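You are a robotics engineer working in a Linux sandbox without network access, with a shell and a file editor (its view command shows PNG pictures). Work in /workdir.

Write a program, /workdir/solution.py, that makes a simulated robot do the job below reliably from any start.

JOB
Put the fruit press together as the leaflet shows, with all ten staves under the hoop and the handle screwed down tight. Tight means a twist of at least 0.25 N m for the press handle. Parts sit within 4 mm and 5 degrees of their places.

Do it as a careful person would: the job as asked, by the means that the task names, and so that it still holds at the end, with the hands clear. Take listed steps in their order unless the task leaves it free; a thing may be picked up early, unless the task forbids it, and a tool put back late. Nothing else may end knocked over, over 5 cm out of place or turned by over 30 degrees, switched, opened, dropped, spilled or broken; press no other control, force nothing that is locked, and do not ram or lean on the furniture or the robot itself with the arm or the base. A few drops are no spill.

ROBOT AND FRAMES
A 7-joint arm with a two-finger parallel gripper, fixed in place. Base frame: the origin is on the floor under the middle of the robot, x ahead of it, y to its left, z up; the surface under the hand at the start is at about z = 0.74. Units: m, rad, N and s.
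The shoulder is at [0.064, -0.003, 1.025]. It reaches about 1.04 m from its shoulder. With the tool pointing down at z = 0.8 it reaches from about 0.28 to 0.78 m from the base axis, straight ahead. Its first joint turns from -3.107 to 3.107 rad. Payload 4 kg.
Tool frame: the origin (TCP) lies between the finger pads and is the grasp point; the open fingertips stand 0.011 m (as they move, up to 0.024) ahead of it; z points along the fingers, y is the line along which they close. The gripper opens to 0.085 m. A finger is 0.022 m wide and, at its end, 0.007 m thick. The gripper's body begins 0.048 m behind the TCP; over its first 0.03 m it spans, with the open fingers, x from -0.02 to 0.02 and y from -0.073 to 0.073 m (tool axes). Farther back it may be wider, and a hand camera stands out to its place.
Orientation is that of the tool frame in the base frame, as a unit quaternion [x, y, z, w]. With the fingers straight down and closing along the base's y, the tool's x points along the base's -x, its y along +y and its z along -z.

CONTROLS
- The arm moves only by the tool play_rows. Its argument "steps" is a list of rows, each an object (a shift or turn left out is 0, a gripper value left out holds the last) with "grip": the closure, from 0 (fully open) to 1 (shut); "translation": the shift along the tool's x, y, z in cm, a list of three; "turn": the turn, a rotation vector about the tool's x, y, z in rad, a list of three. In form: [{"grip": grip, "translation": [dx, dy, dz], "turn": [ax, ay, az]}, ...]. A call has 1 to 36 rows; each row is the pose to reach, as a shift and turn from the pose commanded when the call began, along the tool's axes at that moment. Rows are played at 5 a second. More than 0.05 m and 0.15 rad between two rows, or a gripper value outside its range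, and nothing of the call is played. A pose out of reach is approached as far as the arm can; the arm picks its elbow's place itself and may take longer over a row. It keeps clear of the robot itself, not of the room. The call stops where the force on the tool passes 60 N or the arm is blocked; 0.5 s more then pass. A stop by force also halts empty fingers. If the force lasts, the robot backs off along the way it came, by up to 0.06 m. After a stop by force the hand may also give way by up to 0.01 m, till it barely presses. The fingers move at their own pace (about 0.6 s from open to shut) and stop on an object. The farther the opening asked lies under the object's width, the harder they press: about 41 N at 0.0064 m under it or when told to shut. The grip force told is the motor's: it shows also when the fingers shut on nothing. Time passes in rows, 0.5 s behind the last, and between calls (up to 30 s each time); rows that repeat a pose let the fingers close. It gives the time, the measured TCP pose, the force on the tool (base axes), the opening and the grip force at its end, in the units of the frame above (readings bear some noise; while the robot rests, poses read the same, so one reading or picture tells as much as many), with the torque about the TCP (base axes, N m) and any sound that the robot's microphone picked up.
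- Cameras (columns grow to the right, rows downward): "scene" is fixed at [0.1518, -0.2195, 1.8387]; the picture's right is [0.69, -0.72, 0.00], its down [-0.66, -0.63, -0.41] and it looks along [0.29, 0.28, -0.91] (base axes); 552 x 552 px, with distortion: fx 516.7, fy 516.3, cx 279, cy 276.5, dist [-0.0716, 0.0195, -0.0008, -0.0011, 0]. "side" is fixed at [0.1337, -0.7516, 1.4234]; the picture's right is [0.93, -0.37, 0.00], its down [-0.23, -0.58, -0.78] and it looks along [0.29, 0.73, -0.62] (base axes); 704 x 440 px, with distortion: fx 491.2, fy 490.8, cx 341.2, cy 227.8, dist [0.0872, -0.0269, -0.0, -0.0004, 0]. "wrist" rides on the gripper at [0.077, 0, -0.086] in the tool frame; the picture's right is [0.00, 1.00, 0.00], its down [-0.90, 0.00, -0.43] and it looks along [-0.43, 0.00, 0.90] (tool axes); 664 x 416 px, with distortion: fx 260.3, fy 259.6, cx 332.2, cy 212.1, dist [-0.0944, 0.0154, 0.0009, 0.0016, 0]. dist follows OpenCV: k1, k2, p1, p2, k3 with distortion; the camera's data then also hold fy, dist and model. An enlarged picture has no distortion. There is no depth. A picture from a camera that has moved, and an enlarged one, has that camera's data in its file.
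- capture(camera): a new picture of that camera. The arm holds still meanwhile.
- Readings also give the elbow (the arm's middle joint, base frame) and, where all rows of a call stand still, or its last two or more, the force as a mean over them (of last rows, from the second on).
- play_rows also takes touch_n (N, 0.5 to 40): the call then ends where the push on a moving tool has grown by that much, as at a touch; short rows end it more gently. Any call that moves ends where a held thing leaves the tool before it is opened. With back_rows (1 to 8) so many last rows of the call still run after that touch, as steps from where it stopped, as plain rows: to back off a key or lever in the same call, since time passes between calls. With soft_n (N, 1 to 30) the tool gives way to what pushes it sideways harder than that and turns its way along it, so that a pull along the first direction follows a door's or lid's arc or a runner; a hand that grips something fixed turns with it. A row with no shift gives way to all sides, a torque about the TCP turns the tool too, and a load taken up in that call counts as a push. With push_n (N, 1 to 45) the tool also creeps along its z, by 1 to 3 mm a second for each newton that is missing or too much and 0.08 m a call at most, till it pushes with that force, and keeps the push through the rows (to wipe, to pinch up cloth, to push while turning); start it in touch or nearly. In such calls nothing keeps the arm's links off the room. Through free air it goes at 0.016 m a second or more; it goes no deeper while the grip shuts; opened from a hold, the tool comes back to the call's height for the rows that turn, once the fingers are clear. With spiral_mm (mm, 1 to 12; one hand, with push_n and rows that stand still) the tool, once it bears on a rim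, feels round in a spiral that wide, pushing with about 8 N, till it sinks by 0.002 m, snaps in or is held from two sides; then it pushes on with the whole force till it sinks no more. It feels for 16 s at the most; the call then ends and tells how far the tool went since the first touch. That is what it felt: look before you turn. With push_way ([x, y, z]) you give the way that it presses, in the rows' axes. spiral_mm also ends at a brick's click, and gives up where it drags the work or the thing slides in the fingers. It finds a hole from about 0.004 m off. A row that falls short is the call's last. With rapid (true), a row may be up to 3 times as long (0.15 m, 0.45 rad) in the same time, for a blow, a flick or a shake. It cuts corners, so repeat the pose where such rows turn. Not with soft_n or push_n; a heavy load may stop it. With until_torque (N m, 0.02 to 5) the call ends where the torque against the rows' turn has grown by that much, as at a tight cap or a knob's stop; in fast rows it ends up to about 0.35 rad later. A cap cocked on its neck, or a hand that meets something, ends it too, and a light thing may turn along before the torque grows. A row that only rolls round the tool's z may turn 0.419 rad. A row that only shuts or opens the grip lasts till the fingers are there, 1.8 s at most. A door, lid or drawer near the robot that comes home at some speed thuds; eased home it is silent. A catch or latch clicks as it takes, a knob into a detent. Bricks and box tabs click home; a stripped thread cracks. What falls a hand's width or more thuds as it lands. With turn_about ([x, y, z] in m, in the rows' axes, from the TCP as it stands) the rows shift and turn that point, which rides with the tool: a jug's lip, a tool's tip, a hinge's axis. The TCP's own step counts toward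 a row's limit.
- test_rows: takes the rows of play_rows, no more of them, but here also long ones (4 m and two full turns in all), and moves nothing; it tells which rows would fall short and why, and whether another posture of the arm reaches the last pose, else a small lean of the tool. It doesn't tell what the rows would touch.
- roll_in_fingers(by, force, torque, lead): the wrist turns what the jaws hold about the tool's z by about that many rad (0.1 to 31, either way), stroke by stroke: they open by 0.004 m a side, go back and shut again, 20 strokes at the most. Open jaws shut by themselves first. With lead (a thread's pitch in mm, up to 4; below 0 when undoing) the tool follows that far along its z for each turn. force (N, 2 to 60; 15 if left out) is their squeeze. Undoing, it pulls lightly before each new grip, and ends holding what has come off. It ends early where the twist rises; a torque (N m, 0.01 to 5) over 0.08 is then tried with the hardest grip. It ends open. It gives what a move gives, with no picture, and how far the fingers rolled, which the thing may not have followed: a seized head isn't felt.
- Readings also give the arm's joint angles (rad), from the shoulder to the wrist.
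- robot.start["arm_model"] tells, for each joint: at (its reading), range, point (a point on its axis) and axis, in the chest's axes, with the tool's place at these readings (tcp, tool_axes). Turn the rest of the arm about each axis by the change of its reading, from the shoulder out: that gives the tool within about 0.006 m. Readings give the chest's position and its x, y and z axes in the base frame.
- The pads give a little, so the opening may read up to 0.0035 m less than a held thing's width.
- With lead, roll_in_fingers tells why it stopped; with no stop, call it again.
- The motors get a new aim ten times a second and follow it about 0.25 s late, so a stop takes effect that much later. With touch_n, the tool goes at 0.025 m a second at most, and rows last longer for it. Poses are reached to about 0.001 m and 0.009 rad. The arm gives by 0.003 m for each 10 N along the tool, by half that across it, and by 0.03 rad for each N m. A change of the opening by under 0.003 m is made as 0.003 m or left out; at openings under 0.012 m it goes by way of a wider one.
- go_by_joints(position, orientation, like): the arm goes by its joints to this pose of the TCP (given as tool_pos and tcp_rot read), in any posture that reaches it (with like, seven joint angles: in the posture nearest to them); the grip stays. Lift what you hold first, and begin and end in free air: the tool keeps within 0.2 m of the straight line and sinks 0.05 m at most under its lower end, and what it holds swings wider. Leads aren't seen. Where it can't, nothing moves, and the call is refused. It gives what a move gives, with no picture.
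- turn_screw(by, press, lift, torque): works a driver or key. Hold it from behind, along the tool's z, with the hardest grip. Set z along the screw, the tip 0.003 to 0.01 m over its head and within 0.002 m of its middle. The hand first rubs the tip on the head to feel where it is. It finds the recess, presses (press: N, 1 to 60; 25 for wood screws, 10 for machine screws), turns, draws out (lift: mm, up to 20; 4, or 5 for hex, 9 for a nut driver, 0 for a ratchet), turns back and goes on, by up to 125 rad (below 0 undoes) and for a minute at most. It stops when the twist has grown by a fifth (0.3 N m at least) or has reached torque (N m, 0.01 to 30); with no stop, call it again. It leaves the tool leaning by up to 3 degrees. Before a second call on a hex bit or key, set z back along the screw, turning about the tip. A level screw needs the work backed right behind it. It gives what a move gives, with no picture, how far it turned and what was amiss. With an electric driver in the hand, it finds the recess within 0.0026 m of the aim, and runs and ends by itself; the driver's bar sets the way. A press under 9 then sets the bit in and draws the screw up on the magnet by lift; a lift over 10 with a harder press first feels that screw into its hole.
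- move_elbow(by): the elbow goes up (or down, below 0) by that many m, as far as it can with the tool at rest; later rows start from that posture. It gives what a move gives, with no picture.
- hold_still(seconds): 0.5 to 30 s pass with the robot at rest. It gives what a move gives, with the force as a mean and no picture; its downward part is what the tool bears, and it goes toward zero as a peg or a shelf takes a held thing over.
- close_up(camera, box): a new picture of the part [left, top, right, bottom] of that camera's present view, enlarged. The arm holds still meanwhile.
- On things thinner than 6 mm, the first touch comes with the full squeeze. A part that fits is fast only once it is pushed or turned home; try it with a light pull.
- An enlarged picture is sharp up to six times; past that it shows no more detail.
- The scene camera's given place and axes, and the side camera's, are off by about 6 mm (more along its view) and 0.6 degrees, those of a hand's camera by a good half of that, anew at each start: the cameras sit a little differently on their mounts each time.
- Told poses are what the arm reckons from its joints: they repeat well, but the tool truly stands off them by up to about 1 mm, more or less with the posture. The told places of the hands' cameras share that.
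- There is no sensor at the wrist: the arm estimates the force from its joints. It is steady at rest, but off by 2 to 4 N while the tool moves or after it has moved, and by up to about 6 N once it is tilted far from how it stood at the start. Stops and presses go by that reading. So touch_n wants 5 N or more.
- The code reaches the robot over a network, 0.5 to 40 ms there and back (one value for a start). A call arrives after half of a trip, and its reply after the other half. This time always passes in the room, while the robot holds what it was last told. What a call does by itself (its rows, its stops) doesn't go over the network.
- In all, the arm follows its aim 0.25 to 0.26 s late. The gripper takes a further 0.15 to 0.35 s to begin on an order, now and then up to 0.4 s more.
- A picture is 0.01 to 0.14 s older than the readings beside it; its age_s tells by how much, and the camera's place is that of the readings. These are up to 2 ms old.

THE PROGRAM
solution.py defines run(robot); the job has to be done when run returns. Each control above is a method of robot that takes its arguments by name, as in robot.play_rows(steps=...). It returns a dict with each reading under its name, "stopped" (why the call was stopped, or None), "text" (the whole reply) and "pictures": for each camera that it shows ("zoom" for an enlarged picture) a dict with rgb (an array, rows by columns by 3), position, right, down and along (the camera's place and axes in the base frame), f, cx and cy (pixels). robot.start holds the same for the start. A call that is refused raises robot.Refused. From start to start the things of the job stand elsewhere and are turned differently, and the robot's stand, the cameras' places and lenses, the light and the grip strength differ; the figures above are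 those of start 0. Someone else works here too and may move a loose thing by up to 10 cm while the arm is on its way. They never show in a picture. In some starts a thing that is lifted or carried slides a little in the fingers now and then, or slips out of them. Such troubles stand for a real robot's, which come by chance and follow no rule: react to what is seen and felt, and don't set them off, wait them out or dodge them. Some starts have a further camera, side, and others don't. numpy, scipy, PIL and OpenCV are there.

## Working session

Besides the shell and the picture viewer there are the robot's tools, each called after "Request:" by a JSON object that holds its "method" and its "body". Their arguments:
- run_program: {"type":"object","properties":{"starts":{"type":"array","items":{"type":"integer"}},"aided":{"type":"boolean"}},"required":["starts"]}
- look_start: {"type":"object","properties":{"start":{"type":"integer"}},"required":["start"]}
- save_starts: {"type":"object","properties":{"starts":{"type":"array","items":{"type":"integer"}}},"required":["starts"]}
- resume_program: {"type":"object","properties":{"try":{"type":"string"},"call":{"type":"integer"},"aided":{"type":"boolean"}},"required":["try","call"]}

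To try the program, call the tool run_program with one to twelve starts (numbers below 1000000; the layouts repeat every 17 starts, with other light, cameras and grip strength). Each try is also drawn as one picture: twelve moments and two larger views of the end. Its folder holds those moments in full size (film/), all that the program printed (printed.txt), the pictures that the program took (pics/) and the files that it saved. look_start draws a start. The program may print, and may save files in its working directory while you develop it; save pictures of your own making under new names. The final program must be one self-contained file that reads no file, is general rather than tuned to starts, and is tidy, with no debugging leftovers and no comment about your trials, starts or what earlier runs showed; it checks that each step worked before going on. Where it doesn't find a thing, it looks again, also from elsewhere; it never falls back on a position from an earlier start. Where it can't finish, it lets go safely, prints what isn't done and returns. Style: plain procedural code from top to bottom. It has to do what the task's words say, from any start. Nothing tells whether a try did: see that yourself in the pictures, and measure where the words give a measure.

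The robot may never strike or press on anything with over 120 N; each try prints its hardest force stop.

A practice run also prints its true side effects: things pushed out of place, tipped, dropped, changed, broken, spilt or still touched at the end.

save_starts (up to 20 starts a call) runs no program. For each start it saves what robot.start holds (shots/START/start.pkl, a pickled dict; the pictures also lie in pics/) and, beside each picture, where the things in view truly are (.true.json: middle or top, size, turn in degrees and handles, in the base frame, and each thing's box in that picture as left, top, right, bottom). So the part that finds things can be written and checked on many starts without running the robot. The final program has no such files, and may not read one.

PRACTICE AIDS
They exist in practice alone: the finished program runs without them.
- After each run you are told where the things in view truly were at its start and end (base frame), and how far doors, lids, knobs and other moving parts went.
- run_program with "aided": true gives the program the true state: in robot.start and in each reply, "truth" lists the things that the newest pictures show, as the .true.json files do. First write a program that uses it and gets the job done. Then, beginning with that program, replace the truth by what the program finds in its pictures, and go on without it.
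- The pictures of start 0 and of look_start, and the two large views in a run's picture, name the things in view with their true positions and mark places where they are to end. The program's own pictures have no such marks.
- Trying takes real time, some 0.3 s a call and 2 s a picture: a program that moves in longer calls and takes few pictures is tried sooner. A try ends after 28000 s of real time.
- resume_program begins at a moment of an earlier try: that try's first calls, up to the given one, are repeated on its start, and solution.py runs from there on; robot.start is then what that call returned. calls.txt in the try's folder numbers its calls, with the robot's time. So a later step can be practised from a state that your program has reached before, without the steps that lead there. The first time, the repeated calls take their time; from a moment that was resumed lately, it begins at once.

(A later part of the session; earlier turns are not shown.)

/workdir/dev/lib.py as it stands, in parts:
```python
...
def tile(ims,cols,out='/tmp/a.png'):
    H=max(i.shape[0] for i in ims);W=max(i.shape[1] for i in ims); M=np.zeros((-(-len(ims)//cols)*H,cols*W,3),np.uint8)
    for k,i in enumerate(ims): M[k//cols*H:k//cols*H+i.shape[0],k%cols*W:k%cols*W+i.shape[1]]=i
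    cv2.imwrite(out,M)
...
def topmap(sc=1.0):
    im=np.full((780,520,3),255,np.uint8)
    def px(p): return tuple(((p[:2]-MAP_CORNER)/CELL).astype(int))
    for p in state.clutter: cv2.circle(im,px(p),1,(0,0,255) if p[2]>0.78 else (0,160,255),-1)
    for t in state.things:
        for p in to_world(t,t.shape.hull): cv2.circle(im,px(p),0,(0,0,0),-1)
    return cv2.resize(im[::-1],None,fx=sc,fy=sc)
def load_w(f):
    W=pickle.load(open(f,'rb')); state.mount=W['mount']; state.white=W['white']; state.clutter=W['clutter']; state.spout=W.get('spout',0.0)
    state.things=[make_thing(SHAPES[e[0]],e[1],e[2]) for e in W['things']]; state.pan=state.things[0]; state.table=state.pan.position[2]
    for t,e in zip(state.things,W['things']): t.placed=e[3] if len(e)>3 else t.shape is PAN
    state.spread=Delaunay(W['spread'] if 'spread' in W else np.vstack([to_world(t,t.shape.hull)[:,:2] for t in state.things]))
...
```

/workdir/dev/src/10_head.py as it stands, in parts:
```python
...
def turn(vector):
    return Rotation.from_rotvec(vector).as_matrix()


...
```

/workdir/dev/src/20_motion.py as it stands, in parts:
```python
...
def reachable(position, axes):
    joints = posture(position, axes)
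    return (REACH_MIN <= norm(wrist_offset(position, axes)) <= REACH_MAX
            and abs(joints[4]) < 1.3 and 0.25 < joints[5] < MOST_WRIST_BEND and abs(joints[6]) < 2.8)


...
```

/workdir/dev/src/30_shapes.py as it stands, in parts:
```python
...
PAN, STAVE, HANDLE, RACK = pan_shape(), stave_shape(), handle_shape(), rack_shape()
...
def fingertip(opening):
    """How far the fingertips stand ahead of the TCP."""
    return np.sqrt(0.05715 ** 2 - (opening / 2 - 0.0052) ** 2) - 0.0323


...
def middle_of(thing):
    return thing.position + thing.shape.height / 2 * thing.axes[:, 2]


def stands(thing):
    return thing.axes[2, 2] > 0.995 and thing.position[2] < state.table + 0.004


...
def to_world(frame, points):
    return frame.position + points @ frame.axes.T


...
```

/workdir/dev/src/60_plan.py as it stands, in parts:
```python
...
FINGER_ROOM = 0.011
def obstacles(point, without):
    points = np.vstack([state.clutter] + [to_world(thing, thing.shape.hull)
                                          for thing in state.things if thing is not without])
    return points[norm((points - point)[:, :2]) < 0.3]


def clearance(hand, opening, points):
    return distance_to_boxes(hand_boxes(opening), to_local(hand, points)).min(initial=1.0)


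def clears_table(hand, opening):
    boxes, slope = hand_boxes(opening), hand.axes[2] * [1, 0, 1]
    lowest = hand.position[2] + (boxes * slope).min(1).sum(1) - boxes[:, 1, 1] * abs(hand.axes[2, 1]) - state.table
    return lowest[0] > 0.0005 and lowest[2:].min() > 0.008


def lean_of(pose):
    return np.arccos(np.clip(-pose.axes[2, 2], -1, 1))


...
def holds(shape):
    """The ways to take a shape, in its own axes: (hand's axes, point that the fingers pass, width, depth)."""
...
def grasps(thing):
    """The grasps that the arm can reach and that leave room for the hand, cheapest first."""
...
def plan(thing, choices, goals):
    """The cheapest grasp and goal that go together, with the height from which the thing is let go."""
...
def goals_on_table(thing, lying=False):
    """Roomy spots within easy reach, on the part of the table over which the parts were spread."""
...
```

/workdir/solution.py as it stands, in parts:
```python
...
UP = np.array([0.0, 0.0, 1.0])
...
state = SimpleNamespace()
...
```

```bash
cd /workdir/dev && cat src/55_fallen* src/60_plan*
```

```text
# ------------------------------------------------------------ fallen parts

VOXEL, SPACE_CORNER, SPACE_SIZE = 0.003, np.array([0.15, -0.68, -0.003]), np.array([300, 454, 66])
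ON_ITS_SIDE = turn([0.0, np.pi / 2, 0.0])


def voxel_points(voxels):
    return (SPACE_CORNER + state.table * UP + VOXEL * voxels).astype(np.float32)


def in_batches(function, size, *arrays):
    return np.concatenate([function(*(array[k:k + size] for array in arrays)) for k in range(0, len(arrays[0]), size)])


def unexplained_edges(view):
    """A picture's edges, weak and strong alike, but for those of known things; blurred a little."""
    field = (view.slopes / (norm(view.slopes)[..., None] + (3 * view.grain) ** 2)).astype(np.float32)
    for thing in state.things:
        points = visible_edges(view, thing)[0]
        for column, row in project(view, points[tinted([view], points, thing.shape.tint) > 0]):
            cv2.circle(field, (round(column), round(row)), round(0.007 * view.focal), 0, -1)
    return cv2.GaussianBlur(field, (0, 0), 0.003 * view.focal)


def edge_tensors(views, points):
    """For each point a matrix A; d A d is large if the views agree on an edge there that runs along d."""
    total, count = np.zeros((len(points), 3, 3), np.float32), np.zeros(len(points), np.float32)
    for view in views:
        camera, (seen, rows, columns) = camera_of(view), pixels_of(view, points)
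        field = unexplained_edges(view)[rows, columns]
        rays = unit(points[seen] - camera.position)
        across = unit(np.cross(rays, heading(bearing(field.T) / 2 + np.pi / 2) @ camera.axes.T))
        for sign, way in ((1, np.cross(across, rays)), (-1, across)):
            way = (way * np.sqrt(norm(field))[:, None]).astype(np.float32)
            total[seen] += sign * way[:, :, None] * way[:, None]
        count += seen
    return total / (count[:, None, None] + 0.5)


def unexplained_space(views, tint):
    """The colour and the edges in the voxels of a tint and next to them, but for those that known things fill."""
    coarse = voxel_points(2 * np.indices(SPACE_SIZE // 2, np.int16).reshape(3, -1).T + 0.5)
    wanted = in_batches(lambda points: tinted(views, points, tint) > 0.5, 200000, coarse)
    wanted &= (coarse[:, 2] < state.table + 0.1) | (norm((coarse - state.pan.position)[:, :2]) < 0.13)
    voxels = np.argwhere(np.kron(binary_dilation(wanted.reshape(SPACE_SIZE // 2)), np.ones((2, 2, 2), bool)))
    for thing in state.things:
        voxels = voxels[~inside(thing.shape, to_local(thing, voxel_points(voxels)))]
    index = np.zeros(SPACE_SIZE, np.int32)
    index[tuple(voxels.T)] = 1 + np.arange(len(voxels))
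    points = voxel_points(np.vstack([-SPACE_SIZE, voxels]))
    return SimpleNamespace(points=points, index=index, tints=tinted(views, points, tint),
                           tensors=edge_tensors(views, points))


def likeness(space, shape, positions, attitudes):
    """How well each of many poses of a shape fits the edges and the colour in space."""
    def cells(points):
        voxels = (positions[:, None] + points @ attitudes.swapaxes(1, 2) - voxel_points(0)) / VOXEL
        return space.index[tuple(np.clip(voxels + 0.5, 0, SPACE_SIZE - 1).astype(int).T)].T

    marks = shape.edges[np.linspace(0, len(shape.edges) - 1, 56).astype(int)]
    ways = marks[:, 3:] @ attitudes.swapaxes(1, 2)
    edges = np.einsum("nki,nkij,nkj->n", ways, space.tensors[cells(marks[:, :3])], ways) / len(marks)
    return np.maximum(edges, 0) * space.tints[cells(shape.core[:24])].mean(1)


def random_frames(ways):
    across = unit(np.cross(ways, state.chance.normal(size=ways.shape)))
    return np.stack([ways, across, np.cross(ways, across)], -1).astype(np.float32)


def draw_poses(space, shape, count):
    """Poses that lay some edge of a shape along some edge in space."""
    strengths, ways = np.linalg.eigh(space.tensors)
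    weights = np.clip(strengths[:, 2], 0.01, 0.4).astype(float) ** 3
    seeds = state.chance.choice(len(weights), count, p=weights / weights.sum())
    marks = shape.edges[state.chance.integers(len(shape.edges), size=count)]
    attitudes = (random_frames(ways[seeds, :, 2] * state.chance.choice([-1, 1], (count, 1)))
                 @ random_frames(marks[:, 3:]).swapaxes(1, 2))
    return space.points[seeds] - (attitudes @ marks[:, :3, None])[..., 0], attitudes


def by_merit(scores, places, discount):
    """The order from best to worst, with a discount for each better one at about the same place."""
    cells = np.floor(places / 0.04) @ [1, 100, 10000]
    order = np.lexsort((-scores, cells))
    rivals = np.arange(len(order)) - np.searchsorted(cells[order], cells[order])
    return order[np.argsort(-scores[order] * discount ** rivals)]


def likely_poses(space, shape):
    """Draws many poses, and lets the better ones climb to the best fit near them."""
    positions, attitudes = draw_poses(space, shape, 200000)
    scores = in_batches(partial(likeness, space, shape), 4000, positions, attitudes)
    for count, step in zip(np.geomspace(8000, 1000, 50).astype(int), np.geomspace(0.004, 0.001, 50)):
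        best = by_merit(scores, positions + shape.height / 2 * attitudes[..., 2], 1 - 20 / count)[:count]
        positions, attitudes, scores = positions[best], attitudes[best], scores[best]
        shifts, turns = state.chance.normal(size=(2, count, 3)) * state.chance.choice([0, step], (2, count, 3))
        turned = attitudes @ turn(turns / lever_arms(shape))
        moved = positions + (attitudes @ shifts[..., None])[..., 0] + shape.height / 2 * (attitudes - turned)[..., 2]
        gains = in_batches(partial(likeness, space, shape), 4000, moved, turned) - scores
        better = gains > 0
        positions[better], attitudes[better], scores[better] = moved[better], turned[better], (scores + gains)[better]
    things, hulls, corners = [], [], shape.hull[::len(shape.hull) // 16]
    for k in np.argsort(-scores):
        thing = make_thing(shape, positions[k], turn(turn_vector(attitudes[k])))
        rivals = [hull for other, hull in zip(things, hulls) if norm(middle_of(other) - middle_of(thing)) < 0.03]
        if (len(things) < 24 and len(rivals) < 5 and not overlaps(thing)
                and all(hull.query(to_world(thing, corners))[0].max() > 0.006 for hull in rivals)):
            right_way_up(thing)
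            thing.score = scores[k]
            things.append(thing)
            hulls.append(cKDTree(to_world(thing, shape.hull)))
    return things


def settle(views, thing):
    """Fits a thing that may lie in any attitude to the pictures; gives the quality of the fit."""
    slack = 0.002 * np.r_[1, 1, 1, 1 / lever_arms(thing.shape)]
    for lengthwise in (0.0, thing.shape.height / 7):
        pivot = SimpleNamespace(position=middle_of(thing), axes=thing.axes)
        search(views, thing, pivot, np.r_[0, 0, lengthwise, 0, 0, 0] if lengthwise else slack, 0.0007)
        quality = refine(views, thing, pivot, slack, [0.001, 0.0007, 0.0005])
    return quality


def fallen_guesses(views, shape):
    """Loose parts of a shape in any attitude."""
    guesses = likely_poses(unexplained_space(views, shape.tint), shape)
    for thing in guesses:
        thing.quality = settle(views, thing)
    dbg('fallen', shape.name, np.round([thing.quality for thing in guesses], 2)[:14])
    if shape is STAVE:
        guesses += resting_guesses(views, shape, ON_ITS_SIDE, 0.012)
        guesses += resting_guesses(views, shape, ON_ITS_SIDE @ turn(UP * np.pi / 2), 0.032)
    return guesses


def find_fallen(views):
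    """Searches for the parts that are still missing, for as long as that turns up more."""
    known = 0
    while known < len(state.things):
        known = len(state.things)
        for shape in filter(unseen, SEARCH_ORDER[:0:-1]):
            accept(fallen_guesses(views, shape), 0.55)


def find_parts(views):
    """Finds the parts that are not yet on the press, and looks into the press for any that is missing."""
    state.things = [thing for thing in state.things if thing.placed]
    for shape in filter(unseen, SEARCH_ORDER):
        accept(resting_guesses(views, shape, np.eye(3), shape.face), 0.72)
    if parts_to_fit() and unseen(parts_to_fit()[0]):
        find_arrived(views, parts_to_fit()[0])
    for shape in filter(unseen, ASSEMBLY):
        accept(resting_guesses(views, shape, np.eye(3), shape.face), 0.55)
    find_fallen(views)
    if any(map(unseen, ASSEMBLY)):
        find_fallen(press_views(state.pan, 0.05))
    if not state.spread:
        state.spread = Delaunay(np.vstack([to_world(thing, thing.shape.hull)[:, :2] for thing in state.things]))
    map_clutter(views)


# ---------------------------------------------------------------- planning

FINGER_ROOM = 0.011


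def obstacles(point, without):
    points = np.vstack([state.clutter] + [to_world(thing, thing.shape.hull)
                                          for thing in state.things if thing is not without])
    return points[norm((points - point)[:, :2]) < 0.3]


def clearance(hand, opening, points):
    return distance_to_boxes(hand_boxes(opening), to_local(hand, points)).min(initial=1.0)


def clears_table(hand, opening):
    boxes, slope = hand_boxes(opening), hand.axes[2] * [1, 0, 1]
    lowest = hand.position[2] + (boxes * slope).min(1).sum(1) - boxes[:, 1, 1] * abs(hand.axes[2, 1]) - state.table
    return lowest[0] > 0.0005 and lowest[2:].min() > 0.008


def lean_of(pose):
    return np.arccos(np.clip(-pose.axes[2, 2], -1, 1))


def hand_for(grip, pose):
    """Where the hand has to be so that a thing held in this grip has that pose."""
    axes = pose.axes @ grip.axes.T
    return SimpleNamespace(position=pose.position - axes @ grip.position, axes=axes)


def raised(pose, height):
    return SimpleNamespace(position=pose.position + height * UP, axes=pose.axes)


def holds(shape):
    """The ways to take a shape, in its own axes: (hand's axes, point that the fingers pass, width, depth)."""
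    top, all_round = shape.height * UP, np.arange(24) * np.pi / 12
    if shape is HANDLE:
        return [(hand_axes(yaw), top, 0.032, 0.016) for yaw in (0, np.pi)]
    if shape is HOOP:
        return [(hand_axes(yaw), top + side * 0.072 * heading(yaw + np.pi / 2), 0.014, 0.009)
                for yaw in all_round for side in (-1, 1)]
    if shape is STAVE:
        sides = [(0.0, 0.032, 0.012), (np.pi / 2, 0.012, 0.032), (np.pi, 0.032, 0.012), (-np.pi / 2, 0.012, 0.032)]
        ways = [(hand_axes(yaw), top, width, 0.016) for yaw, width, _ in sides]
    else:
        _, radius, bottom, _ = shape.rings[-1]
        sides = [(yaw, 2 * radius, 0.0) for yaw in all_round if shape.reversible]
        ways = [(hand_axes(yaw), top, 2 * radius, min(shape.height - bottom - 0.0018, 0.016)) for yaw in all_round]
    for yaw, width, thickness in sides:
        for side in (-1, 1):
            sideways = hand_axes(yaw) @ turn([0.0, side * np.pi / 2, 0.0])
            ways += [(sideways, share * top - thickness / 2 * sideways[:, 2], width, depth)
                     for share in (0.16, 0.5, 0.84)
                     for depth in ((min(thickness - 0.0013, 0.018), 0.008) if thickness else (0.012,))]
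    return ways


def grasps(thing):
    """The grasps that the arm can reach and that leave room for the hand, cheapest first."""
    points, own, found = obstacles(thing.position, thing), to_world(thing, thing.shape.hull), []
    ways = [way for way in holds(thing.shape) if thing.axes[2] @ way[0][:, 2] < -0.5]
    for pitch in np.arange(-0.2, 0.75 if stands(thing) else 1.05, 0.1):
        options = []
        for straight, top, width, depth in ways:
            axes, opening = straight @ turn([0.0, pitch, 0.0]), width + FINGER_ROOM
            sunk = depth - (0.004 if thing.shape is HOOP else 0.011) * abs(np.sin(pitch))
            place = top + 0.25 * sunk * straight[:, 2] + axes[:, 2] * (0.75 * sunk / np.cos(pitch) - fingertip(width))
            hand = SimpleNamespace(position=to_world(thing, place), axes=thing.axes @ axes)
            if (sunk > 0.0015 and clears_table(hand, width) and clearance(hand, opening, own) > 0.001
                    and all(reachable(hand.position + lift * UP, hand.axes) for lift in (0.0, 0.04))):
                room = clearance(hand, opening, points)
                if room > 0.003:
                    cost = (lean_of(hand) / 2 + 60 * max(0.018 - room, 0) + 0.08 * wrist_turn(hand)
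                            + 40 * max(0.0107 - depth, 0) + state.doubt * state.chance.random())
                    options.append(SimpleNamespace(grip=relative(hand, thing), width=width, cost=cost, axes=hand.axes))
        found += sorted(options, key=lambda grasp: grasp.cost)[:8]
    return sorted(found, key=lambda grasp: grasp.cost)


def wrist_turn(hand):
    return abs(posture(hand.position, hand.axes)[6])


def plan(thing, choices, goals):
    """The cheapest grasp and goal that go together, with the height from which the thing is let go."""
    best = None
    for grasp in choices:
        options = []
        for goal in goals if not best or grasp.cost < best.cost else []:
            hand = hand_for(grasp.grip, goal)
            if (lean_of(hand) < goal.most_lean and grasp.width < goal.most_width
                    and clears_table(raised(hand, goal.most_gap), grasp.width)
                    and all(reachable(hand.position + lift * UP, hand.axes) for lift in (0.0, goal.entry + 0.004))):
                spin = norm(turn_vector(hand.axes @ grasp.axes.T))
                options.append((grasp.cost + goal.cost + lean_of(hand) / 2 + 0.05 * spin + 0.08 * wrist_turn(hand),
                                hand, goal))
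        for cost, hand, goal in sorted(options, key=lambda option: option[0])[:8]:
            points = obstacles(goal.position, thing)
            points = points[points[:, 2] > hand.position[2] - 0.08]
            for gap in np.arange(0, goal.most_gap + 1e-6, 0.002):
                if best and cost + 30 * gap >= best.cost:
                    break
                high = raised(hand, gap)
                if clears_table(high, grasp.width) and clearance(high, grasp.width + 0.008, points) > goal.room:
                    best = SimpleNamespace(thing=thing, grasp=grasp, goal=goal, gap=gap, cost=cost + 30 * gap)
    return best


def make_goal(position, axes, entry=0.0, enough=-0.005, most_gap=0.0, room=0.004, **others):
    """A place for a thing.

    The thing enters it from so high above, and is safe once it has sunk by
    enough; the hand may let go short of the place by a gap.
    """
    others = {"on_press": True, "most_lean": 1.05, "most_width": FULL_OPENING, "cost": 0.0, **others}
    return SimpleNamespace(position=position, axes=axes, entry=entry, enough=enough, most_gap=most_gap, room=room,
                           **others)


def on_press(shape):
    return [thing for thing in state.things if thing.placed and thing.shape is shape]


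def stack_height():
    return PAN_FLOOR + sum(thing.shape.height for shape in (PLATE, DISC, BLOCK, COLLAR) for thing in on_press(shape))


def goals_on_press(shape):
    if shape is STAVE:
        goals = []
        for k in range(2, 7) if len(on_press(STAVE)) < 5 else range(7, 12):
            yaw = state.spout + (k + 0.5) * np.pi / 5
            pocket = state.pan.position + POCKET_RADIUS * heading(yaw) + (PAN_FLOOR - POCKET_DEPTH) * UP
            if all(norm(pocket - stave.position) > 0.02 for stave in on_press(STAVE)):
                goals += [make_goal(pocket, turn(UP * (yaw + flip)), POCKET_DEPTH, 0.011,
                                    most_lean=0.32, most_width=0.02) for flip in (0, np.pi)]
        return goals
    if shape is HOOP:
        height, limits = PAN_FLOOR - POCKET_DEPTH + STAVE.height - 0.014, (0.014, 0.005, 0.006, 0.0005)
    elif shape is HANDLE:
        height, limits = SPINDLE_TOP - THREAD_START, (THREAD_START, 0.0045, 0.0, 0.004)
    else:
        height, limits = stack_height(), (SPINDLE_TOP - stack_height(), 0.011, 0.06, 0.006)
    return [make_goal(state.pan.position + height * UP, turn(UP * k * np.pi / 12), *limits) for k in range(24)]


def goals_on_table(thing, lying=False):
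    """Roomy spots within easy reach, on the part of the table over which the parts were spread."""
    spots = np.array([[x, y, state.table] for x in np.arange(0.3, 0.72, 0.02) for y in np.arange(-0.5, 0.6, 0.02)])
    spots = spots[state.spread.find_simplex(spots[:, :2]) >= 0]
    points = np.vstack([state.clutter] + [to_world(other, other.shape.hull) for other in state.things])
    rooms = cKDTree(points[:, :2]).query(spots[:, :2])[0] - (0.05 if lying else thing.shape.radius)
    costs = 10 * np.maximum(0.07 - rooms, 0) + 2 * abs(norm((spots - SHOULDER)[:, :2]) - 0.48) + 9 * (rooms < 0.012)
    goals = []
    while len(goals) < 100 and costs.min() < 9:
        spot, cost = spots[np.argmin(costs)], costs.min()
        costs[norm(spots - spot) < 0.08] = 9
        if lying:
            attitudes = [turn(UP * (bearing(spot - SHOULDER) + side)) @ turn([0.0, np.pi / 2, 0.0]) @ turn(UP * roll)
                         for side in (-np.pi / 2, np.pi / 2) for roll in np.arange(4) * np.pi / 2]
        else:
            attitudes = [turn(UP * k * np.pi / 6) @ flip for k in range(12)
                         for flip in (np.eye(3), UPSIDE_DOWN)[:1 + (thing.shape.reversible and not stands(thing))]]
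        goals += [make_goal(rest_on_table(thing.shape, spot, axes).position, axes, on_press=False, cost=cost,
                            most_gap=0.004 * (lying or thing.shape is not STAVE)) for axes in attitudes]
    return goals
```

```bash
cd /workdir/dev && cat src/70_act* src/90_main* && cat hook.py inject.py build.py lib.py ed.py d.sh
```

```text
# ---------------------------------------------------------------- handling

NUDGES = 0.0016 * np.array([[0, 0, 0], [0, 0, 0], [1, 0, 0], [-1, 0, 0], [0, 1, 0], [0, -1, 0]])


def go_to(hand, step=SLOW, **options):
    return move((hand.position, hand.axes, step), **options)


def pick(thing, grasp):
    """Looks at a thing from close above, takes it, and lifts it clear."""
    hover = raised(hand_for(grasp.grip, thing), 0.04)
    travel(hover.position, hover.axes, grasp.width + FINGER_ROOM)
    view = look_at(thing)
    dbg_state('pick', thing); before = thing.position.copy()
    quality = locate([view], thing, 0.005, 0.1)
    dbg('pick', thing.shape.name, before, (thing.position - before) * 1000, round(quality, 2))
    if quality < 0.55:
        raise Trouble(f"the {thing.shape.name} is not where it was seen")
    hand = hand_for(grasp.grip, thing)
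    if not move((hand.position + 0.025 * UP, hand.axes, 0.005), (hand.position, hand.axes, 0.005), touch_n=8):
        if state.position[2] - hand.position[2] > 0.002:
            raise Trouble(f"the fingers met something on the way to the {thing.shape.name}")
    set_opening(0.0)
    dbg('grip', state.opening, state.reply['grasp_force'], (state.position - hand.position) * 1000, state.reply['ft_force'])
    if not grasp.width - 0.004 < state.opening < grasp.width + 0.003:
        raise Trouble(f"the fingers did not close on the {thing.shape.name}")
    state.held, state.grip, state.width = thing, grasp.grip, state.opening
    if not go_to(raised(state, 0.03), 0.006):
        raise Trouble(f"the {thing.shape.name} does not come free")


def measure_grip():
    """Sees how the held thing lies in the fingers, in which it may have slid."""
    thing = state.held
    view = look_at(thing)
    pads = SimpleNamespace(position=to_world(state, (fingertip(state.width) - 0.006) * UP), axes=state.axes)
    dbg_state('held', thing); before = relative(pads, thing)
    give = 0.004 if thing.shape is STAVE else 0.015
    fits = []
    for shift, pitch in ((0.0015, 0.02), (0.005, 0.06), (0.01, 0.2), (0.01, 0.2)):
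        slack = np.array([shift, 0.0005, shift, give, pitch, give])
        if fits:
            search([view], thing, pads, slack, shift / 8)
        quality = refine([view], thing, pads, slack, [0.001, 0.0007, 0.0005, 0.0004, 0.0003])
        fits.append((quality - 0.04 * len(fits), relative(state, thing)))
    quality, grip = max(fits, key=lambda fit: fit[0])
    if quality > 0.5:
        state.grip = grip
    note(state.reply)
    dbg('held', (relative(pads, thing).position - before.position) * 1000, turn_vector(relative(pads, thing).axes @ before.axes.T), np.round([f[0] for f in fits], 2))
    return quality


def sight_pan():
    """The shift that makes the pan's known place agree with what the camera sees from here."""
    pan, known = state.pan, state.pan.position.copy()
    slack = np.array([0.001, 0.001, 0, 0, 0, 0])
    quality = refine([look_at(pan)], pan, level_pivot(pan), slack, [0.001, 0.0006, 0.0004])
    shift, pan.position = pan.position - known, known
    dbg('panshift', shift * 1000, round(quality, 2))
    return shift if quality > 0.4 else np.zeros(3)


def lower(goal, gap):
    """Lowers the held thing into its place; where it catches, lifts it, looks again and retries."""
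    thing, clear = state.held, goal.entry + 0.005
    for nudge in NUDGES:
        measure_grip()
        hand = hand_for(state.grip, goal)
        if thing.position[2] - goal.position[2] > clear + 0.02:
            go_to(raised(hand, thing.position[2] - goal.position[2]), 0.004)
        if not go_to(raised(hand, clear), 0.005, touch_n=8):
            dbg('caught high', (thing.position - goal.position) * 1000)
            go_to(raised(state, 0.025))
            continue
        aim = SimpleNamespace(position=goal.position + nudge + (sight_pan() if goal.on_press else 0), axes=goal.axes)
        measure_grip()
        hand = hand_for(state.grip, aim)
        dbg('over', (thing.position - aim.position) * 1000, turn_vector(thing.axes @ goal.axes.T))
        move(*[(hand.position + height * UP, hand.axes, step) for height, step in
               ((clear, 0.002), (max(goal.entry - 0.005, gap), 0.0015), (gap, 0.004))], touch_n=8)
        dbg('down', (thing.position - aim.position) * 1000, turn_vector(thing.axes @ goal.axes.T), state.reply['ft_force'])
        if goal.position[2] + goal.entry - thing.position[2] > goal.enough:
            return
        go_to(raised(state, 0.008), 0.004)
    raise Trouble(f"the {thing.shape.name} does not go into its place")


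def put(goal, gap):
    """Takes the held thing to its place, lets go, and sees that it stays there."""
    thing = state.held
    high = raised(hand_for(state.grip, goal), STAVE.height + 0.012 if thing.shape is STAVE else goal.entry + 0.015)
    travel(high.position, high.axes)
    lower(goal, gap)
    state.held = None
    set_opening(state.width + 0.009)
    rise(state.position[2] - state.table + 0.05)
    thing.position, thing.axes = goal.position, goal.axes
    view = look_at(thing)
    dbg_state('after', thing)
    if not is_at([view], thing, goal):
        raise Trouble(f"the {thing.shape.name} is not where it was put")
    thing.placed = goal.on_press
    right_way_up(thing)


def carry(plans):
    """Carries out the cheapest of some plans; False if there is none."""
    best = min(filter(None, plans), key=lambda each: each.cost, default=None)
    if best:
        dbg('plan', best.thing.shape.name, 'press' if best.goal.on_press else best.goal.position, round(best.cost, 2), 'lean', round(lean_of(best.grasp), 2), round(lean_of(hand_for(best.grasp.grip, best.goal)), 2), 'gap', best.gap, 'width', best.grasp.width)
        dbg_scene()
        pick(best.thing, best.grasp)
        put(best.goal, best.gap)
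    return bool(best)


def stand_up(thing):
    """Stands a fallen thing on the table; a stave may first have to be laid where the hand can tip it."""
    if thing.shape is STAVE and not plan(thing, grasps(thing), goals_on_table(thing)):
        carry([plan(thing, grasps(thing), goals_on_table(thing, lying=True))])
    return carry([plan(thing, grasps(thing), goals_on_table(thing))])


def fit_part(shape):
    """Takes a loose part of this shape to the press, by way of a handier spot if need be."""
    fallen = [thing for thing in state.things if not thing.placed and not stands(thing)]
    for thing in sorted(fallen, key=lambda thing: -middle_of(thing)[2]):
        stand_up(thing)
    loose = [thing for thing in state.things if thing.shape is shape and not thing.placed and stands(thing)]
    for _ in range(2):
        choices = [(thing, grasps(thing)) for thing in loose]
        if carry([plan(thing, ways, goals_on_press(shape)) for thing, ways in choices]):
            return
        if not carry([plan(thing, ways, goals_on_table(thing)) for thing, ways in choices]):
            break
    raise Trouble(f"no {shape.name} is to be seen where the hand can get at it")


def set_down(thing):
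    """Sets the held thing down on a free spot of the table, however it lies in the fingers."""
    rise(SPINDLE_TOP + 0.125)
    measure_grip()
    grasp = SimpleNamespace(grip=state.grip, width=state.width, axes=state.axes, cost=0.0)
    best = plan(thing, [grasp], goals_on_table(thing)) or plan(thing, [grasp], goals_on_table(thing, lying=True))
    if best:
        put(best.goal, best.gap)


def free_hand():
    """Sets down whatever the hand still holds, by touch if nothing else serves, and takes the hand up."""
    state.width = note(state.robot.hold_still(seconds=0.5))["width"]
    if state.held and state.opening > 0.005:
        with suppress(Trouble):
            set_down(state.held)
    holding, state.held = state.held and state.opening > 0.005, None
    if holding:
        go_to(raised(state, state.table + 0.025 - state.position[2]), 0.005, touch_n=8)
    if state.reply["grasp_force"] > 5:
        set_opening(state.opening + 0.009)
    rise(SPINDLE_TOP + 0.125)


# -------------------------------------------------------------- the handle

HUB_OPENING = 0.046


def twist(angle, row):
    """Turns the gripped handle, bearing down lightly; True if it resists with the goal torque."""
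    count = int(np.ceil(abs(angle) / row))
    rows = [{"turn": [0.0, 0.0, angle * (k + 1) / count]} for k in range(count)]
    reply = note(state.robot.play_rows(steps=rows, push_n=5, until_torque=GOAL_TORQUE))
    dbg('twist', state.position - state.pan.position, bearing(state.axes[:, 0]), reply['ft_torque'], reply['ft_force'], reply['width'], reply.get('heard'))
    return "torque" in (reply["stopped"] or "")


def sight_handle(handle):
    """Finds how high the handle is on the spindle, and which way it points."""
    view, place, fits = look_at(handle, 0.03), handle.position, []
    slack = np.array([0.001, 0.001, 0.003, 0.02, 0.02, 0.12])
    for yaw in np.arange(16) * np.pi / 16:
        handle.position, handle.axes = place, turn(UP * yaw)
        search([view], handle, level_pivot(handle), slack, 0.0007)
        quality = refine([view], handle, level_pivot(handle), slack, [0.001, 0.0007, 0.0005, 0.0004])
        fits.append((quality, handle.position[2], bearing(handle.axes[:, 0])))
    quality, height, yaw = max(fits)
    dbg('handle', round((height - state.table) * 1000, 1), round(yaw, 3), round(quality, 2))
    handle.position, handle.axes = np.r_[place[:2], height if quality > 0.6 else place[2]], turn(UP * yaw)
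    if quality <= 0.6:
        raise Trouble("the handle is not to be seen on the spindle")


def grip_on_handle(handle, way):
    """The hand's pose on the handle's hub from which the wrist can turn far that way."""
    start = bearing(handle.position - SHOULDER) + way * 1.2
    return SimpleNamespace(position=handle.position + (HANDLE.height - 0.016 + fingertip(0.032)) * UP,
                           axes=hand_axes(start + wrap(bearing(handle.axes[:, 0]) - start, np.pi)))


def half_turn(handle, way):
    """Turns the handle by half a turn, clockwise for way 1; True if it resists twice over."""
    hand = grip_on_handle(handle, way)
    if not (go_to(raised(hand, 0.03)) and go_to(hand, 0.005, touch_n=8)):
        raise Trouble("the fingers met something on the way to the handle")
    set_opening(0.0)
    if abs(state.opening - 0.032) > 0.004:
        raise Trouble("the fingers did not close on the handle")
    stroke = min(np.pi, 2.7 + way * posture(hand.position, hand.axes)[6])
    resists = twist(way * stroke, 0.2) and twist(way * 0.6, 0.04)
    set_opening(HUB_OPENING)
    rise(hand.position[2] - state.table + 0.03)
    sight_handle(handle)
    return resists


def screw_down(handle):
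    """Screws the handle down until it is tight on the collar; where it binds higher up, backs it off once."""
    hover = raised(grip_on_handle(handle, 1), 0.03)
    travel(hover.position, hover.axes, HUB_OPENING)
    sight_handle(handle)
    for backed_off in (False, True):
        if backed_off:
            half_turn(handle, -1)
            half_turn(handle, -1)
        if not any(half_turn(handle, 1) for _ in range(14)):
            raise Trouble("the handle turns without getting tight")
        if handle.position[2] - state.table < stack_height() + 0.0025:
            return
    raise Trouble("the handle binds above the collar")


# ----------------------------------------------------------------- the job

def begin(robot):
    state.robot, state.held, state.things, state.pan, state.spread = robot, None, [], None, None
    state.mount, state.table, state.chance, state.doubt = np.zeros(6), 0.74, np.random.default_rng(0), 0.0
    note(robot.start)
    picture = robot.start["pictures"]["wrist"]
    state.lens = relative(state, SimpleNamespace(
        position=np.array(picture["position"]),
        axes=np.column_stack([picture["right"], picture["down"], picture["along"]])))
    state.lens.focal, state.lens.centre = picture["f"], np.array([picture["cx"], picture["cy"]])
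    state.lens.size = np.array(picture["rgb"].shape[1::-1])


def parts_to_fit():
    return [shape for shape in ASSEMBLY for _ in range(shape.count - len(on_press(shape)))]


def run(robot):
    begin(robot)
    setbacks, least_left, tight = 0, np.inf, False
    while not tight and setbacks < MOST_SETBACKS:
        try:
            free_hand()
            views = survey(0.15 * (setbacks % 3 - 1) if setbacks else 0.0)
            if not state.pan:
                find_pan(views)
            find_parts(views)
            dbg(save_world())
            while parts_to_fit():
                fit_part(parts_to_fit()[0])
            screw_down(on_press(HANDLE)[0])
            tight = True
        except (Trouble, robot.Refused) as trouble:
            print(f"Setback: {trouble}.")
            dbg('TROUBLE', trouble, state.position, state.opening, state.reply.get('heard')); dbg_look()
            setbacks = setbacks + 1 if len(parts_to_fit()) >= least_left else 1
            least_left = min(least_left, len(parts_to_fit()))
            state.doubt = 0.2 * (setbacks - 1)
    for _ in range(3):
        try:
            free_hand()
            break
        except (Trouble, robot.Refused) as trouble:
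            print(f"Setback: {trouble}.")
    if tight:
        print("The press is put together and its handle is tight.")
    else:
        print("Not done:", ", ".join([f"fit {shape.name}" for shape in parts_to_fit()] + ["tighten handle"]))


# ---- development hook
import pickle as _pk, time as _tm
_run = run
_LOG = []
_F = open('dbg.txt', 'w')
class _Spy:
    def __init__(s, r):
        s.r = r; s.start = r.start; s.Refused = r.Refused
    def __getattr__(s, n):
        f = getattr(s.r, n)
        def g(**k):
            r = f(**k)
            e = {a: b for a, b in r.items() if a != 'pictures'}
            e['pictures'] = {a: {x: y for x, y in b.items() if x != 'rgb'} for a, b in r.get('pictures', {}).items()}
            _LOG.append((n, k, e))
            if r.get('stopped'): print('  [call %d stopped: %s]' % (len(_LOG), r['stopped']), file=_F)
            return r
        return g
def dbg(*a):
    print('%3d %5.1f' % (len(_LOG), state.reply['t']), *a, flush=True, file=_F)
_ST = []
def dbg_state(tag, thing):
    T = state.things + ([] if any(t is thing for t in state.things) else [thing])
    _ST.append(dict(tag=tag, call=len(_LOG), things=[(t.shape.name, t.position.copy(), t.axes.copy(), t.placed) for t in T], index=[t is thing for t in T].index(True), mount=state.mount.copy(), white=state.white, clutter=None))
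    _pk.dump(_ST, open('states.pkl', 'wb'))
def save_world():
    _pk.dump(dict(things=[(t.shape.name,t.position,t.axes,t.placed) for t in state.things],clutter=state.clutter,mount=state.mount,white=state.white,spout=state.spout,spread=state.spread.points[np.unique(state.spread.convex_hull)]),open('world_%d.pkl'%len(_LOG),'wb'))
    return 'world saved'
def dbg_scene():
    state.robot.capture(camera='scene')
def dbg_truth():
    T=[l[2]['truth'] for l in _LOG if 'truth' in l[2]]
    return T[-1] if T else None
def dbg_look():
    dbg_scene()
    look([0,0,664,416])
def run(robot):
    np.set_printoptions(precision=4, suppress=True, linewidth=200)
    t = _tm.time(); c = _tm.process_time()
    try:
        _run(_Spy(robot))
    finally:
        _pk.dump(({a: b for a, b in robot.start.items() if a != 'pictures'}, _LOG), open('log.pkl', 'wb'))
        print('real %.0f cpu %.0f' % (_tm.time() - t, _tm.process_time() - c))


# ---- development only: lets go of carried parts at random
import random as _rd
_real_play_rows = None
class _Dropper:
    def __init__(s, r):
        s.r = r; s.start = r.start; s.Refused = r.Refused; s.rng = _rd.Random(SEED + float(np.sum(r.start['pictures']['wrist']['rgb']))); s.plan = None; s.was = None; s.n = 0
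    def __getattr__(s, n):
        return getattr(s.r, n)
    def play_rows(s, **k):
        if state.held is None:
            s.was = None
        elif s.was is None:
            s.was = True; s.calls = 0
            p = P_STAVE if state.held.shape is STAVE else P_OTHER
            s.plan = s.rng.choices([0, 1, 2, 3], [0.2, 0.65, 0.1, 0.05])[0] if s.rng.random() < p and s.n < MOST else None
        if state.held is not None:
            s.calls += 1
            if s.plan == s.calls - 1:
                rows = [dict(r) for r in k['steps']]; j = s.rng.randrange(max(len(rows) - 2, 1)); s.n += 1
                rows[j]['grip'] = float(np.clip(1 - (state.width + 0.014) / FULL_OPENING, 0, 1))
                rows = rows[:j + 4]
                r = s.r.play_rows(steps=rows + [rows[-1]] * (j + 4 - len(rows)))
                dbg('INJECT', state.held.shape.name, s.plan, j, len(k['steps']), r['tool_pos'], r.get('heard'))
                return s.r.play_rows(steps=[{'grip': 1.0}])
        return s.r.play_rows(**k)
SEED, P_STAVE, P_OTHER, MOST = 1, 0.33, 0.25, 8
_plain_run = run
def run(robot):
    _plain_run(_Dropper(robot))
def screw_down(handle):
    pass
MOST_SETBACKS = 5
import sys,glob,re
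# build.py [final | extra files...]
s=''.join(open(f).read() for f in sorted(glob.glob('/workdir/dev/src/*.py')))
if sys.argv[1:]==['final']:
    s=''.join(l for l in s.splitlines(True) if not l.lstrip().startswith(('dbg(','dbg_')))
    s=s.rstrip()+'\n'
else:
    s+=''.join(open(f).read() for f in sys.argv[1:])+open('/workdir/dev/hook.py').read()
open('/workdir/solution.py','w').write(s); compile(s,'solution.py','exec'); print(len(s.splitlines()),'lines')
import glob,pickle,json,os,time
for _f in sorted(glob.glob('/workdir/dev/src/*.py')): exec(compile(open(_f).read(),_f,'exec'))
np.set_printoptions(precision=4,suppress=True,linewidth=200)
def dbg(*a): print(*a)
TRUTH=pickle.load(open('/workdir/dev/truth.pkl','rb'))
def load_views(d,sel=None,fmin=0):
    """views of a run folder, by call number"""
    st,L=pickle.load(open(d+'/log.pkl','rb')); V={}
    for f,n in zip(sorted(glob.glob(d+'/pics/*zoom.png'),key=lambda f:int(os.path.basename(f).split('_')[0])),[i+1 for i,l in enumerate(L) if l[0]=='close_up']):
        if sel is not None and n not in sel: continue
        j=json.load(open(f[:-3]+'json'))
        if j['f']<fmin: continue
        j['rgb']=cv2.imread(f)[:,:,::-1]; note([l[2] for l in L[:n] if 'tool_pos' in l[2]][-1]); V[n]=make_view(j)
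    return V
def survey_views(k): return list(load_views(glob.glob(f'/workdir/runs/00[78]_start{k}')[0],fmin=350).values())
def overlay(v,things,g=0.7,sc=1.0):
    im=(255*(v.rgb[:,:,::-1]/255.)**g).astype(np.uint8); im=cv2.resize(im,None,fx=sc,fy=sc,interpolation=cv2.INTER_CUBIC)
    for t in things:
        for u in (project(v,visible_edges(v,t)[0])+0.5)*sc-0.5: cv2.circle(im,(int(u[0]*16),int(u[1]*16)),14,(255,0,255),-1,cv2.LINE_AA,4)
    return im
def tile(ims,cols,out='/tmp/a.png'):
    H=max(i.shape[0] for i in ims);W=max(i.shape[1] for i in ims); M=np.zeros((-(-len(ims)//cols)*H,cols*W,3),np.uint8)
    for k,i in enumerate(ims): M[k//cols*H:k//cols*H+i.shape[0],k%cols*W:k%cols*W+i.shape[1]]=i
    cv2.imwrite(out,M)
state.held=None; state.mount=np.zeros(6); state.table=0.74; state.things=[]
NAMES={'oak stave':STAVE,'drain plate':PLATE,'pressing disc':DISC,'pressure block':BLOCK,'basket hoop':HOOP,'thrust collar':COLLAR}
SHAPES={s.name:s for s in (PAN,STAVE,PLATE,DISC,BLOCK,HOOP,COLLAR,HANDLE,RACK)}
def load_world(d):
    W=pickle.load(open(d+'/world.pkl','rb')); state.mount=W['mount']; state.white=W['white']; state.clutter=W['clutter']
    state.things=[make_thing(SHAPES[n],p,a) for n,p,a in W['things']]; state.pan=state.things[0]; state.pan.placed=True; state.table=state.pan.position[2]
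def dbg_state(*a): pass
def load_state(d,e):
    state.mount=e['mount']; state.white=e['white']; state.things=[make_thing(SHAPES[n],p,a) for n,p,a,_ in e['things']]
    for t,x in zip(state.things,e['things']): t.placed=x[3]
    state.pan=state.things[0]; state.table=state.pan.position[2]
    return load_views(d,[e['call']])[e['call']],state.things[e['index']]
def topmap(sc=1.0):
    im=np.full((780,520,3),255,np.uint8)
    def px(p): return tuple(((p[:2]-MAP_CORNER)/CELL).astype(int))
    for p in state.clutter: cv2.circle(im,px(p),1,(0,0,255) if p[2]>0.78 else (0,160,255),-1)
    for t in state.things:
        for p in to_world(t,t.shape.hull): cv2.circle(im,px(p),0,(0,0,0),-1)
    return cv2.resize(im[::-1],None,fx=sc,fy=sc)
def load_w(f):
    W=pickle.load(open(f,'rb')); state.mount=W['mount']; state.white=W['white']; state.clutter=W['clutter']; state.spout=W.get('spout',0.0)
    state.things=[make_thing(SHAPES[e[0]],e[1],e[2]) for e in W['things']]; state.pan=state.things[0]; state.table=state.pan.position[2]
    for t,e in zip(state.things,W['things']): t.placed=e[3] if len(e)>3 else t.shape is PAN
    state.spread=Delaunay(W['spread'] if 'spread' in W else np.vstack([to_world(t,t.shape.hull)[:,:2] for t in state.things]))
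state.chance=np.random.default_rng(0); state.doubt=0
def dbg_scene(): pass
def pic_files(d):
    st,L=pickle.load(open(d+'/log.pkl','rb')); F={}
    key=lambda f:int(os.path.basename(f).split('_')[0])
    for kind,name in (('zoom','close_up'),('scene','capture')):
        fs=sorted(glob.glob(d+'/pics/*_%s.png'%kind),key=key); ns=[i+1 for i,l in enumerate(L) if l[0]==name]
        if kind=='scene': fs=fs[len(fs)-len(ns):]
        F.update(zip(ns,fs))
    return F
def lab(im,t):
    im=im.copy(); cv2.putText(im,str(t),(3,14),0,0.5,(0,255,255),1); return im
def worlds(d): return sorted(int(re.findall(r'world_(\d+)',f)[0]) for f in glob.glob(d+'/world_*.pkl'))
def survey_before(d,call):
    st,L=pickle.load(open(d+'/log.pkl','rb'))
    ns=[i+1 for i,l in enumerate(L[:call]) if l[0]=='close_up' and l[1]['box'] in ([0,0,378,237],[285,0,664,237])][-16:]
    return list(load_views(d,ns).values())
def first_rack(d):
    W=pickle.load(open(d+'/world_%d.pkl'%worlds(d)[0],'rb')); c=W['clutter']; return c[abs(c[:,2]-W['things'][0][1][2]-0.024)<1e-6]
import re
def crop(v,p,things=(),h=70,sc=2):
    u=project(v,np.array(p))
    if not in_picture(v,u): return None
    h2=int(h*v.focal/457); s2=sc*h/h2
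    im=overlay(v,things,sc=s2); im=cv2.copyMakeBorder(im,h*sc,h*sc,h*sc,h*sc,0); u=(u*s2).astype(int)
    return im[u[1]:u[1]+2*h*sc,u[0]:u[0]+2*h*sc]
def crops(V,p,things=(),n=5,**k):
    V=sorted(V,key=lambda v:norm(project(v,np.array(p))-np.array(v.rgb.shape[1::-1])/2))
    c=[x for x in (crop(v,p,things,**k) for v in V) if x is not None]
    return (c+[c[0]*0]*n)[:n]
_LOGS={}
def logof(d):
    if d not in _LOGS: _LOGS[d]=pickle.load(open(d+'/log.pkl','rb'))[1]
    return _LOGS[d]
def truth_at(d,call):
    L=logof(d); ns=[i for i,l in enumerate(L[:call]) if l[0]=='close_up' and l[1]['box'] in ([0,0,378,237],[285,0,664,237])][-16:]; T=[]
    for i in ns[::-1]:
        for e in L[i][2].get('truth') or []:
            if e['name'] in NAMES and all(norm(np.array(e['centre'])-x['centre'])>0.004 for x in T): T.append(e)
    return T
def fallen_truth(d,call):
    out=[]
    for e in truth_at(d,call):
        c=np.array(e['centre']); sh=NAMES[e['name']]; r=norm((c-state.pan.position)[:2]); tilt=min(e['tilt'],180-e['tilt']) if sh.reversible else e['tilt']
        if tilt<5 and (e['foot_top_z'][0]<0.743 or r<0.004 or sh is STAVE and abs(r-0.066)<0.003 and abs(c[2]-0.83)<0.003): continue
        out.append((sh,c,e['tilt']))
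    return out
def sub(f,a,b):
    f='/workdir/dev/src/'+f if '/' not in f else f
    s=open(f).read(); assert s.count(a)==1,(f,a,s.count(a)); open(f,'w').write(s.replace(a,b))
def between(f,a,b,new):
    f='/workdir/dev/src/'+f
    s=open(f).read(); assert s.count(a)==1,(f,a,s.count(a)); i=s.index(a); j=s.index(b,i) if b else len(s); open(f,'w').write(s[:i]+new+s[j:])
#!/bin/bash
# d.sh dir from to
grep -E '^ *[0-9]+ +[0-9.]+ ' /workdir/runs/$1/dbg.txt | awk -v a=$2 -v b=$3 '$1>=a && $1<=b' | tr -s ' ' | cut -c1-150
```

```bash
cd /workdir/dev && cat > /tmp/p1.py <<'EOF'
exec(open('/workdir/dev/lib.py').read())
import sys
for f in sorted(glob.glob('/workdir/dev/case_*.pkl')):
    load_w(f)
    print(f)
    for t in state.things:
        if not t.placed and not stands(t):
            t0=time.time(); G=grasps(t); t1=time.time()
            p=plan(t,G,goals_on_table(t)); t2=time.time()
            q=plan(t,G,goals_on_table(t,lying=True)) if t.shape is STAVE else None
            print(' ',t.shape.name,middle_of(t),t.axes[2],len(G),'%.1f %.1f'%(t1-t0,t2-t1), p and (round(p.cost,2),p.goal.position,lean_of(p.grasp),p.gap), q and (round(q.cost,2),q.goal.position))
EOF
python3 /tmp/p1.py
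```

```text
/workdir/dev/case_016_start102_284.pkl
  stave [0.5469 0.1162 0.745 ] [ 0.9998  0.0121 -0.0188] 13 0.5 0.0 None (np.float64(0.85), array([0.3598, 0.3741, 0.7461]))
  block [0.652  0.0302 0.7671] [ 0.1378  0.99   -0.0318] 55 1.3 0.0 None None
/workdir/dev/case_016_start103_230.pkl
  stave [0.5898 0.5661 0.7461] [-1.  0.  0.] 0 0.1 0.0 None None
  block [0.6707 0.4549 0.7631] [-0.5559 -0.4076  0.7244] 33 0.4 0.2 (np.float64(0.77), array([ 0.4   , -0.34  ,  0.7401]), np.float64(0.44724088532558687), np.float64(0.0)) None
/workdir/dev/case_016_start107_600.pkl
  stave [ 0.4411 -0.0185  0.7474] [-0.9992  0.0387  0.0086] 0 0.6 0.0 None None
  stave [ 0.5329 -0.043   0.8397] [0.5847 0.1191 0.8024] 62 1.5 0.2 (np.float64(1.17), array([ 0.46  , -0.28  ,  0.7406]), np.float64(0.1262377661765438), np.float64(0.0)) (np.float64(1.41), array([ 0.5088, -0.2822,  0.7466]))
/workdir/dev/case_016_start107_933.pkl
  stave [ 0.4412 -0.0186  0.7474] [ 0.9999 -0.0114  0.012 ] 0 0.5 0.0 None None
  stave [ 0.5048 -0.1807  0.8517] [-0.3106  0.0015  0.9505] 16 0.2 0.1 (np.float64(1.11), array([ 0.46  , -0.28  ,  0.7406]), np.float64(0.015926120082187828), np.float64(0.0)) None
  stave [ 0.5231 -0.0418  0.8368] [0.5653 0.0395 0.824 ] 59 1.4 0.2 (np.float64(0.98), array([ 0.46  , -0.28  ,  0.7406]), np.float64(0.07994469381957067), np.float64(0.0)) (np.float64(1.21), array([ 0.5088, -0.2822,  0.7466]))
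```

```bash
cd /workdir/dev && cat > /tmp/p2.py <<'EOF'
exec(open('/workdir/dev/lib.py').read())
from collections import Counter
def why(thing):
    points, own = obstacles(thing.position, thing), to_world(thing, thing.shape.hull); C=Counter(); best=-1
    ways = [way for way in holds(thing.shape) if thing.axes[2] @ way[0][:, 2] < -0.5]
    for pitch in np.arange(-0.2, 1.05, 0.1):
        for straight, top, width, depth in ways:
            axes, opening = straight @ turn([0.0, pitch, 0.0]), width + FINGER_ROOM
            sunk = depth - 0.011 * abs(np.sin(pitch))
            place = top + 0.25 * sunk * straight[:, 2] + axes[:, 2] * (0.75 * sunk / np.cos(pitch) - fingertip(width))
            hand = SimpleNamespace(position=to_world(thing, place), axes=thing.axes @ axes)
            if sunk<=0.0015: C['sunk']+=1
            elif not clears_table(hand,width): C['table']+=1
            elif clearance(hand,opening,own)<=0.001: C['own']+=1
            elif not all(reachable(hand.position + lift * UP, hand.axes) for lift in (0.0, 0.04)): C['reach']+=1
            else:
                r=clearance(hand,opening,points); C['room' if r<=0.003 else 'ok']+=1; best=max(best,r)
    return C,best
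ims=[]
for f in sorted(glob.glob('/workdir/dev/case_*.pkl')):
    load_w(f)
    print(f, state.pan.position)
    for t in state.things:
        if not t.placed and not stands(t):
            print(' ',t.shape.name,middle_of(t),t.axes[2],why(t))
    ims.append(topmap()[60:640])
tile(ims[:3],3)
EOF
python3 /tmp/p2.py
```

```text
/workdir/dev/case_016_start102_284.pkl [ 0.5222 -0.0506  0.7401]
  stave [0.5469 0.1162 0.745 ] [ 0.9998  0.0121 -0.0188] (Counter({'table': 61, 'room': 44, 'sunk': 30, 'ok': 13, 'reach': 8}), np.float64(0.008891257160786988))
  block [0.652  0.0302 0.7671] [ 0.1378  0.99   -0.0318] (Counter({'table': 332, 'reach': 136, 'ok': 81, 'room': 75}), np.float64(0.015593938814157191))
/workdir/dev/case_016_start103_230.pkl [ 0.5223 -0.1015  0.7401]
  stave [0.5898 0.5661 0.7461] [-1.  0.  0.] (Counter({'reach': 101, 'sunk': 30, 'room': 25}), np.float64(-0.001011542041277104))
  block [0.6707 0.4549 0.7631] [-0.5559 -0.4076  0.7244] (Counter({'table': 501, 'reach': 201, 'room': 45, 'ok': 33}), np.float64(0.01823879335363044))
/workdir/dev/case_016_start107_600.pkl [ 0.5232 -0.1011  0.7406]
  stave [ 0.4411 -0.0185  0.7474] [-0.9992  0.0387  0.0086] (Counter({'room': 79, 'reach': 47, 'sunk': 30}), np.float64(-0.006574973981535722))
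  stave [ 0.5329 -0.043   0.8397] [0.5847 0.1191 0.8024] (Counter({'room': 94, 'ok': 62, 'sunk': 30, 'reach': 16, 'table': 6}), np.float64(0.011833409400743964))
/workdir/dev/case_016_start107_933.pkl [ 0.5232 -0.1011  0.7406]
  stave [ 0.4412 -0.0186  0.7474] [ 0.9999 -0.0114  0.012 ] (Counter({'room': 64, 'reach': 62, 'sunk': 30}), np.float64(-0.006863838387416776))
  stave [ 0.5048 -0.1807  0.8517] [-0.3106  0.0015  0.9505] (Counter({'room': 19, 'reach': 17, 'ok': 16}), np.float64(0.007977196763288594))
  stave [ 0.5231 -0.0418  0.8368] [0.5653 0.0395 0.824 ] (Counter({'room': 99, 'ok': 59, 'sunk': 30, 'reach': 13, 'table': 7}), np.float64(0.015024668381930815))
```

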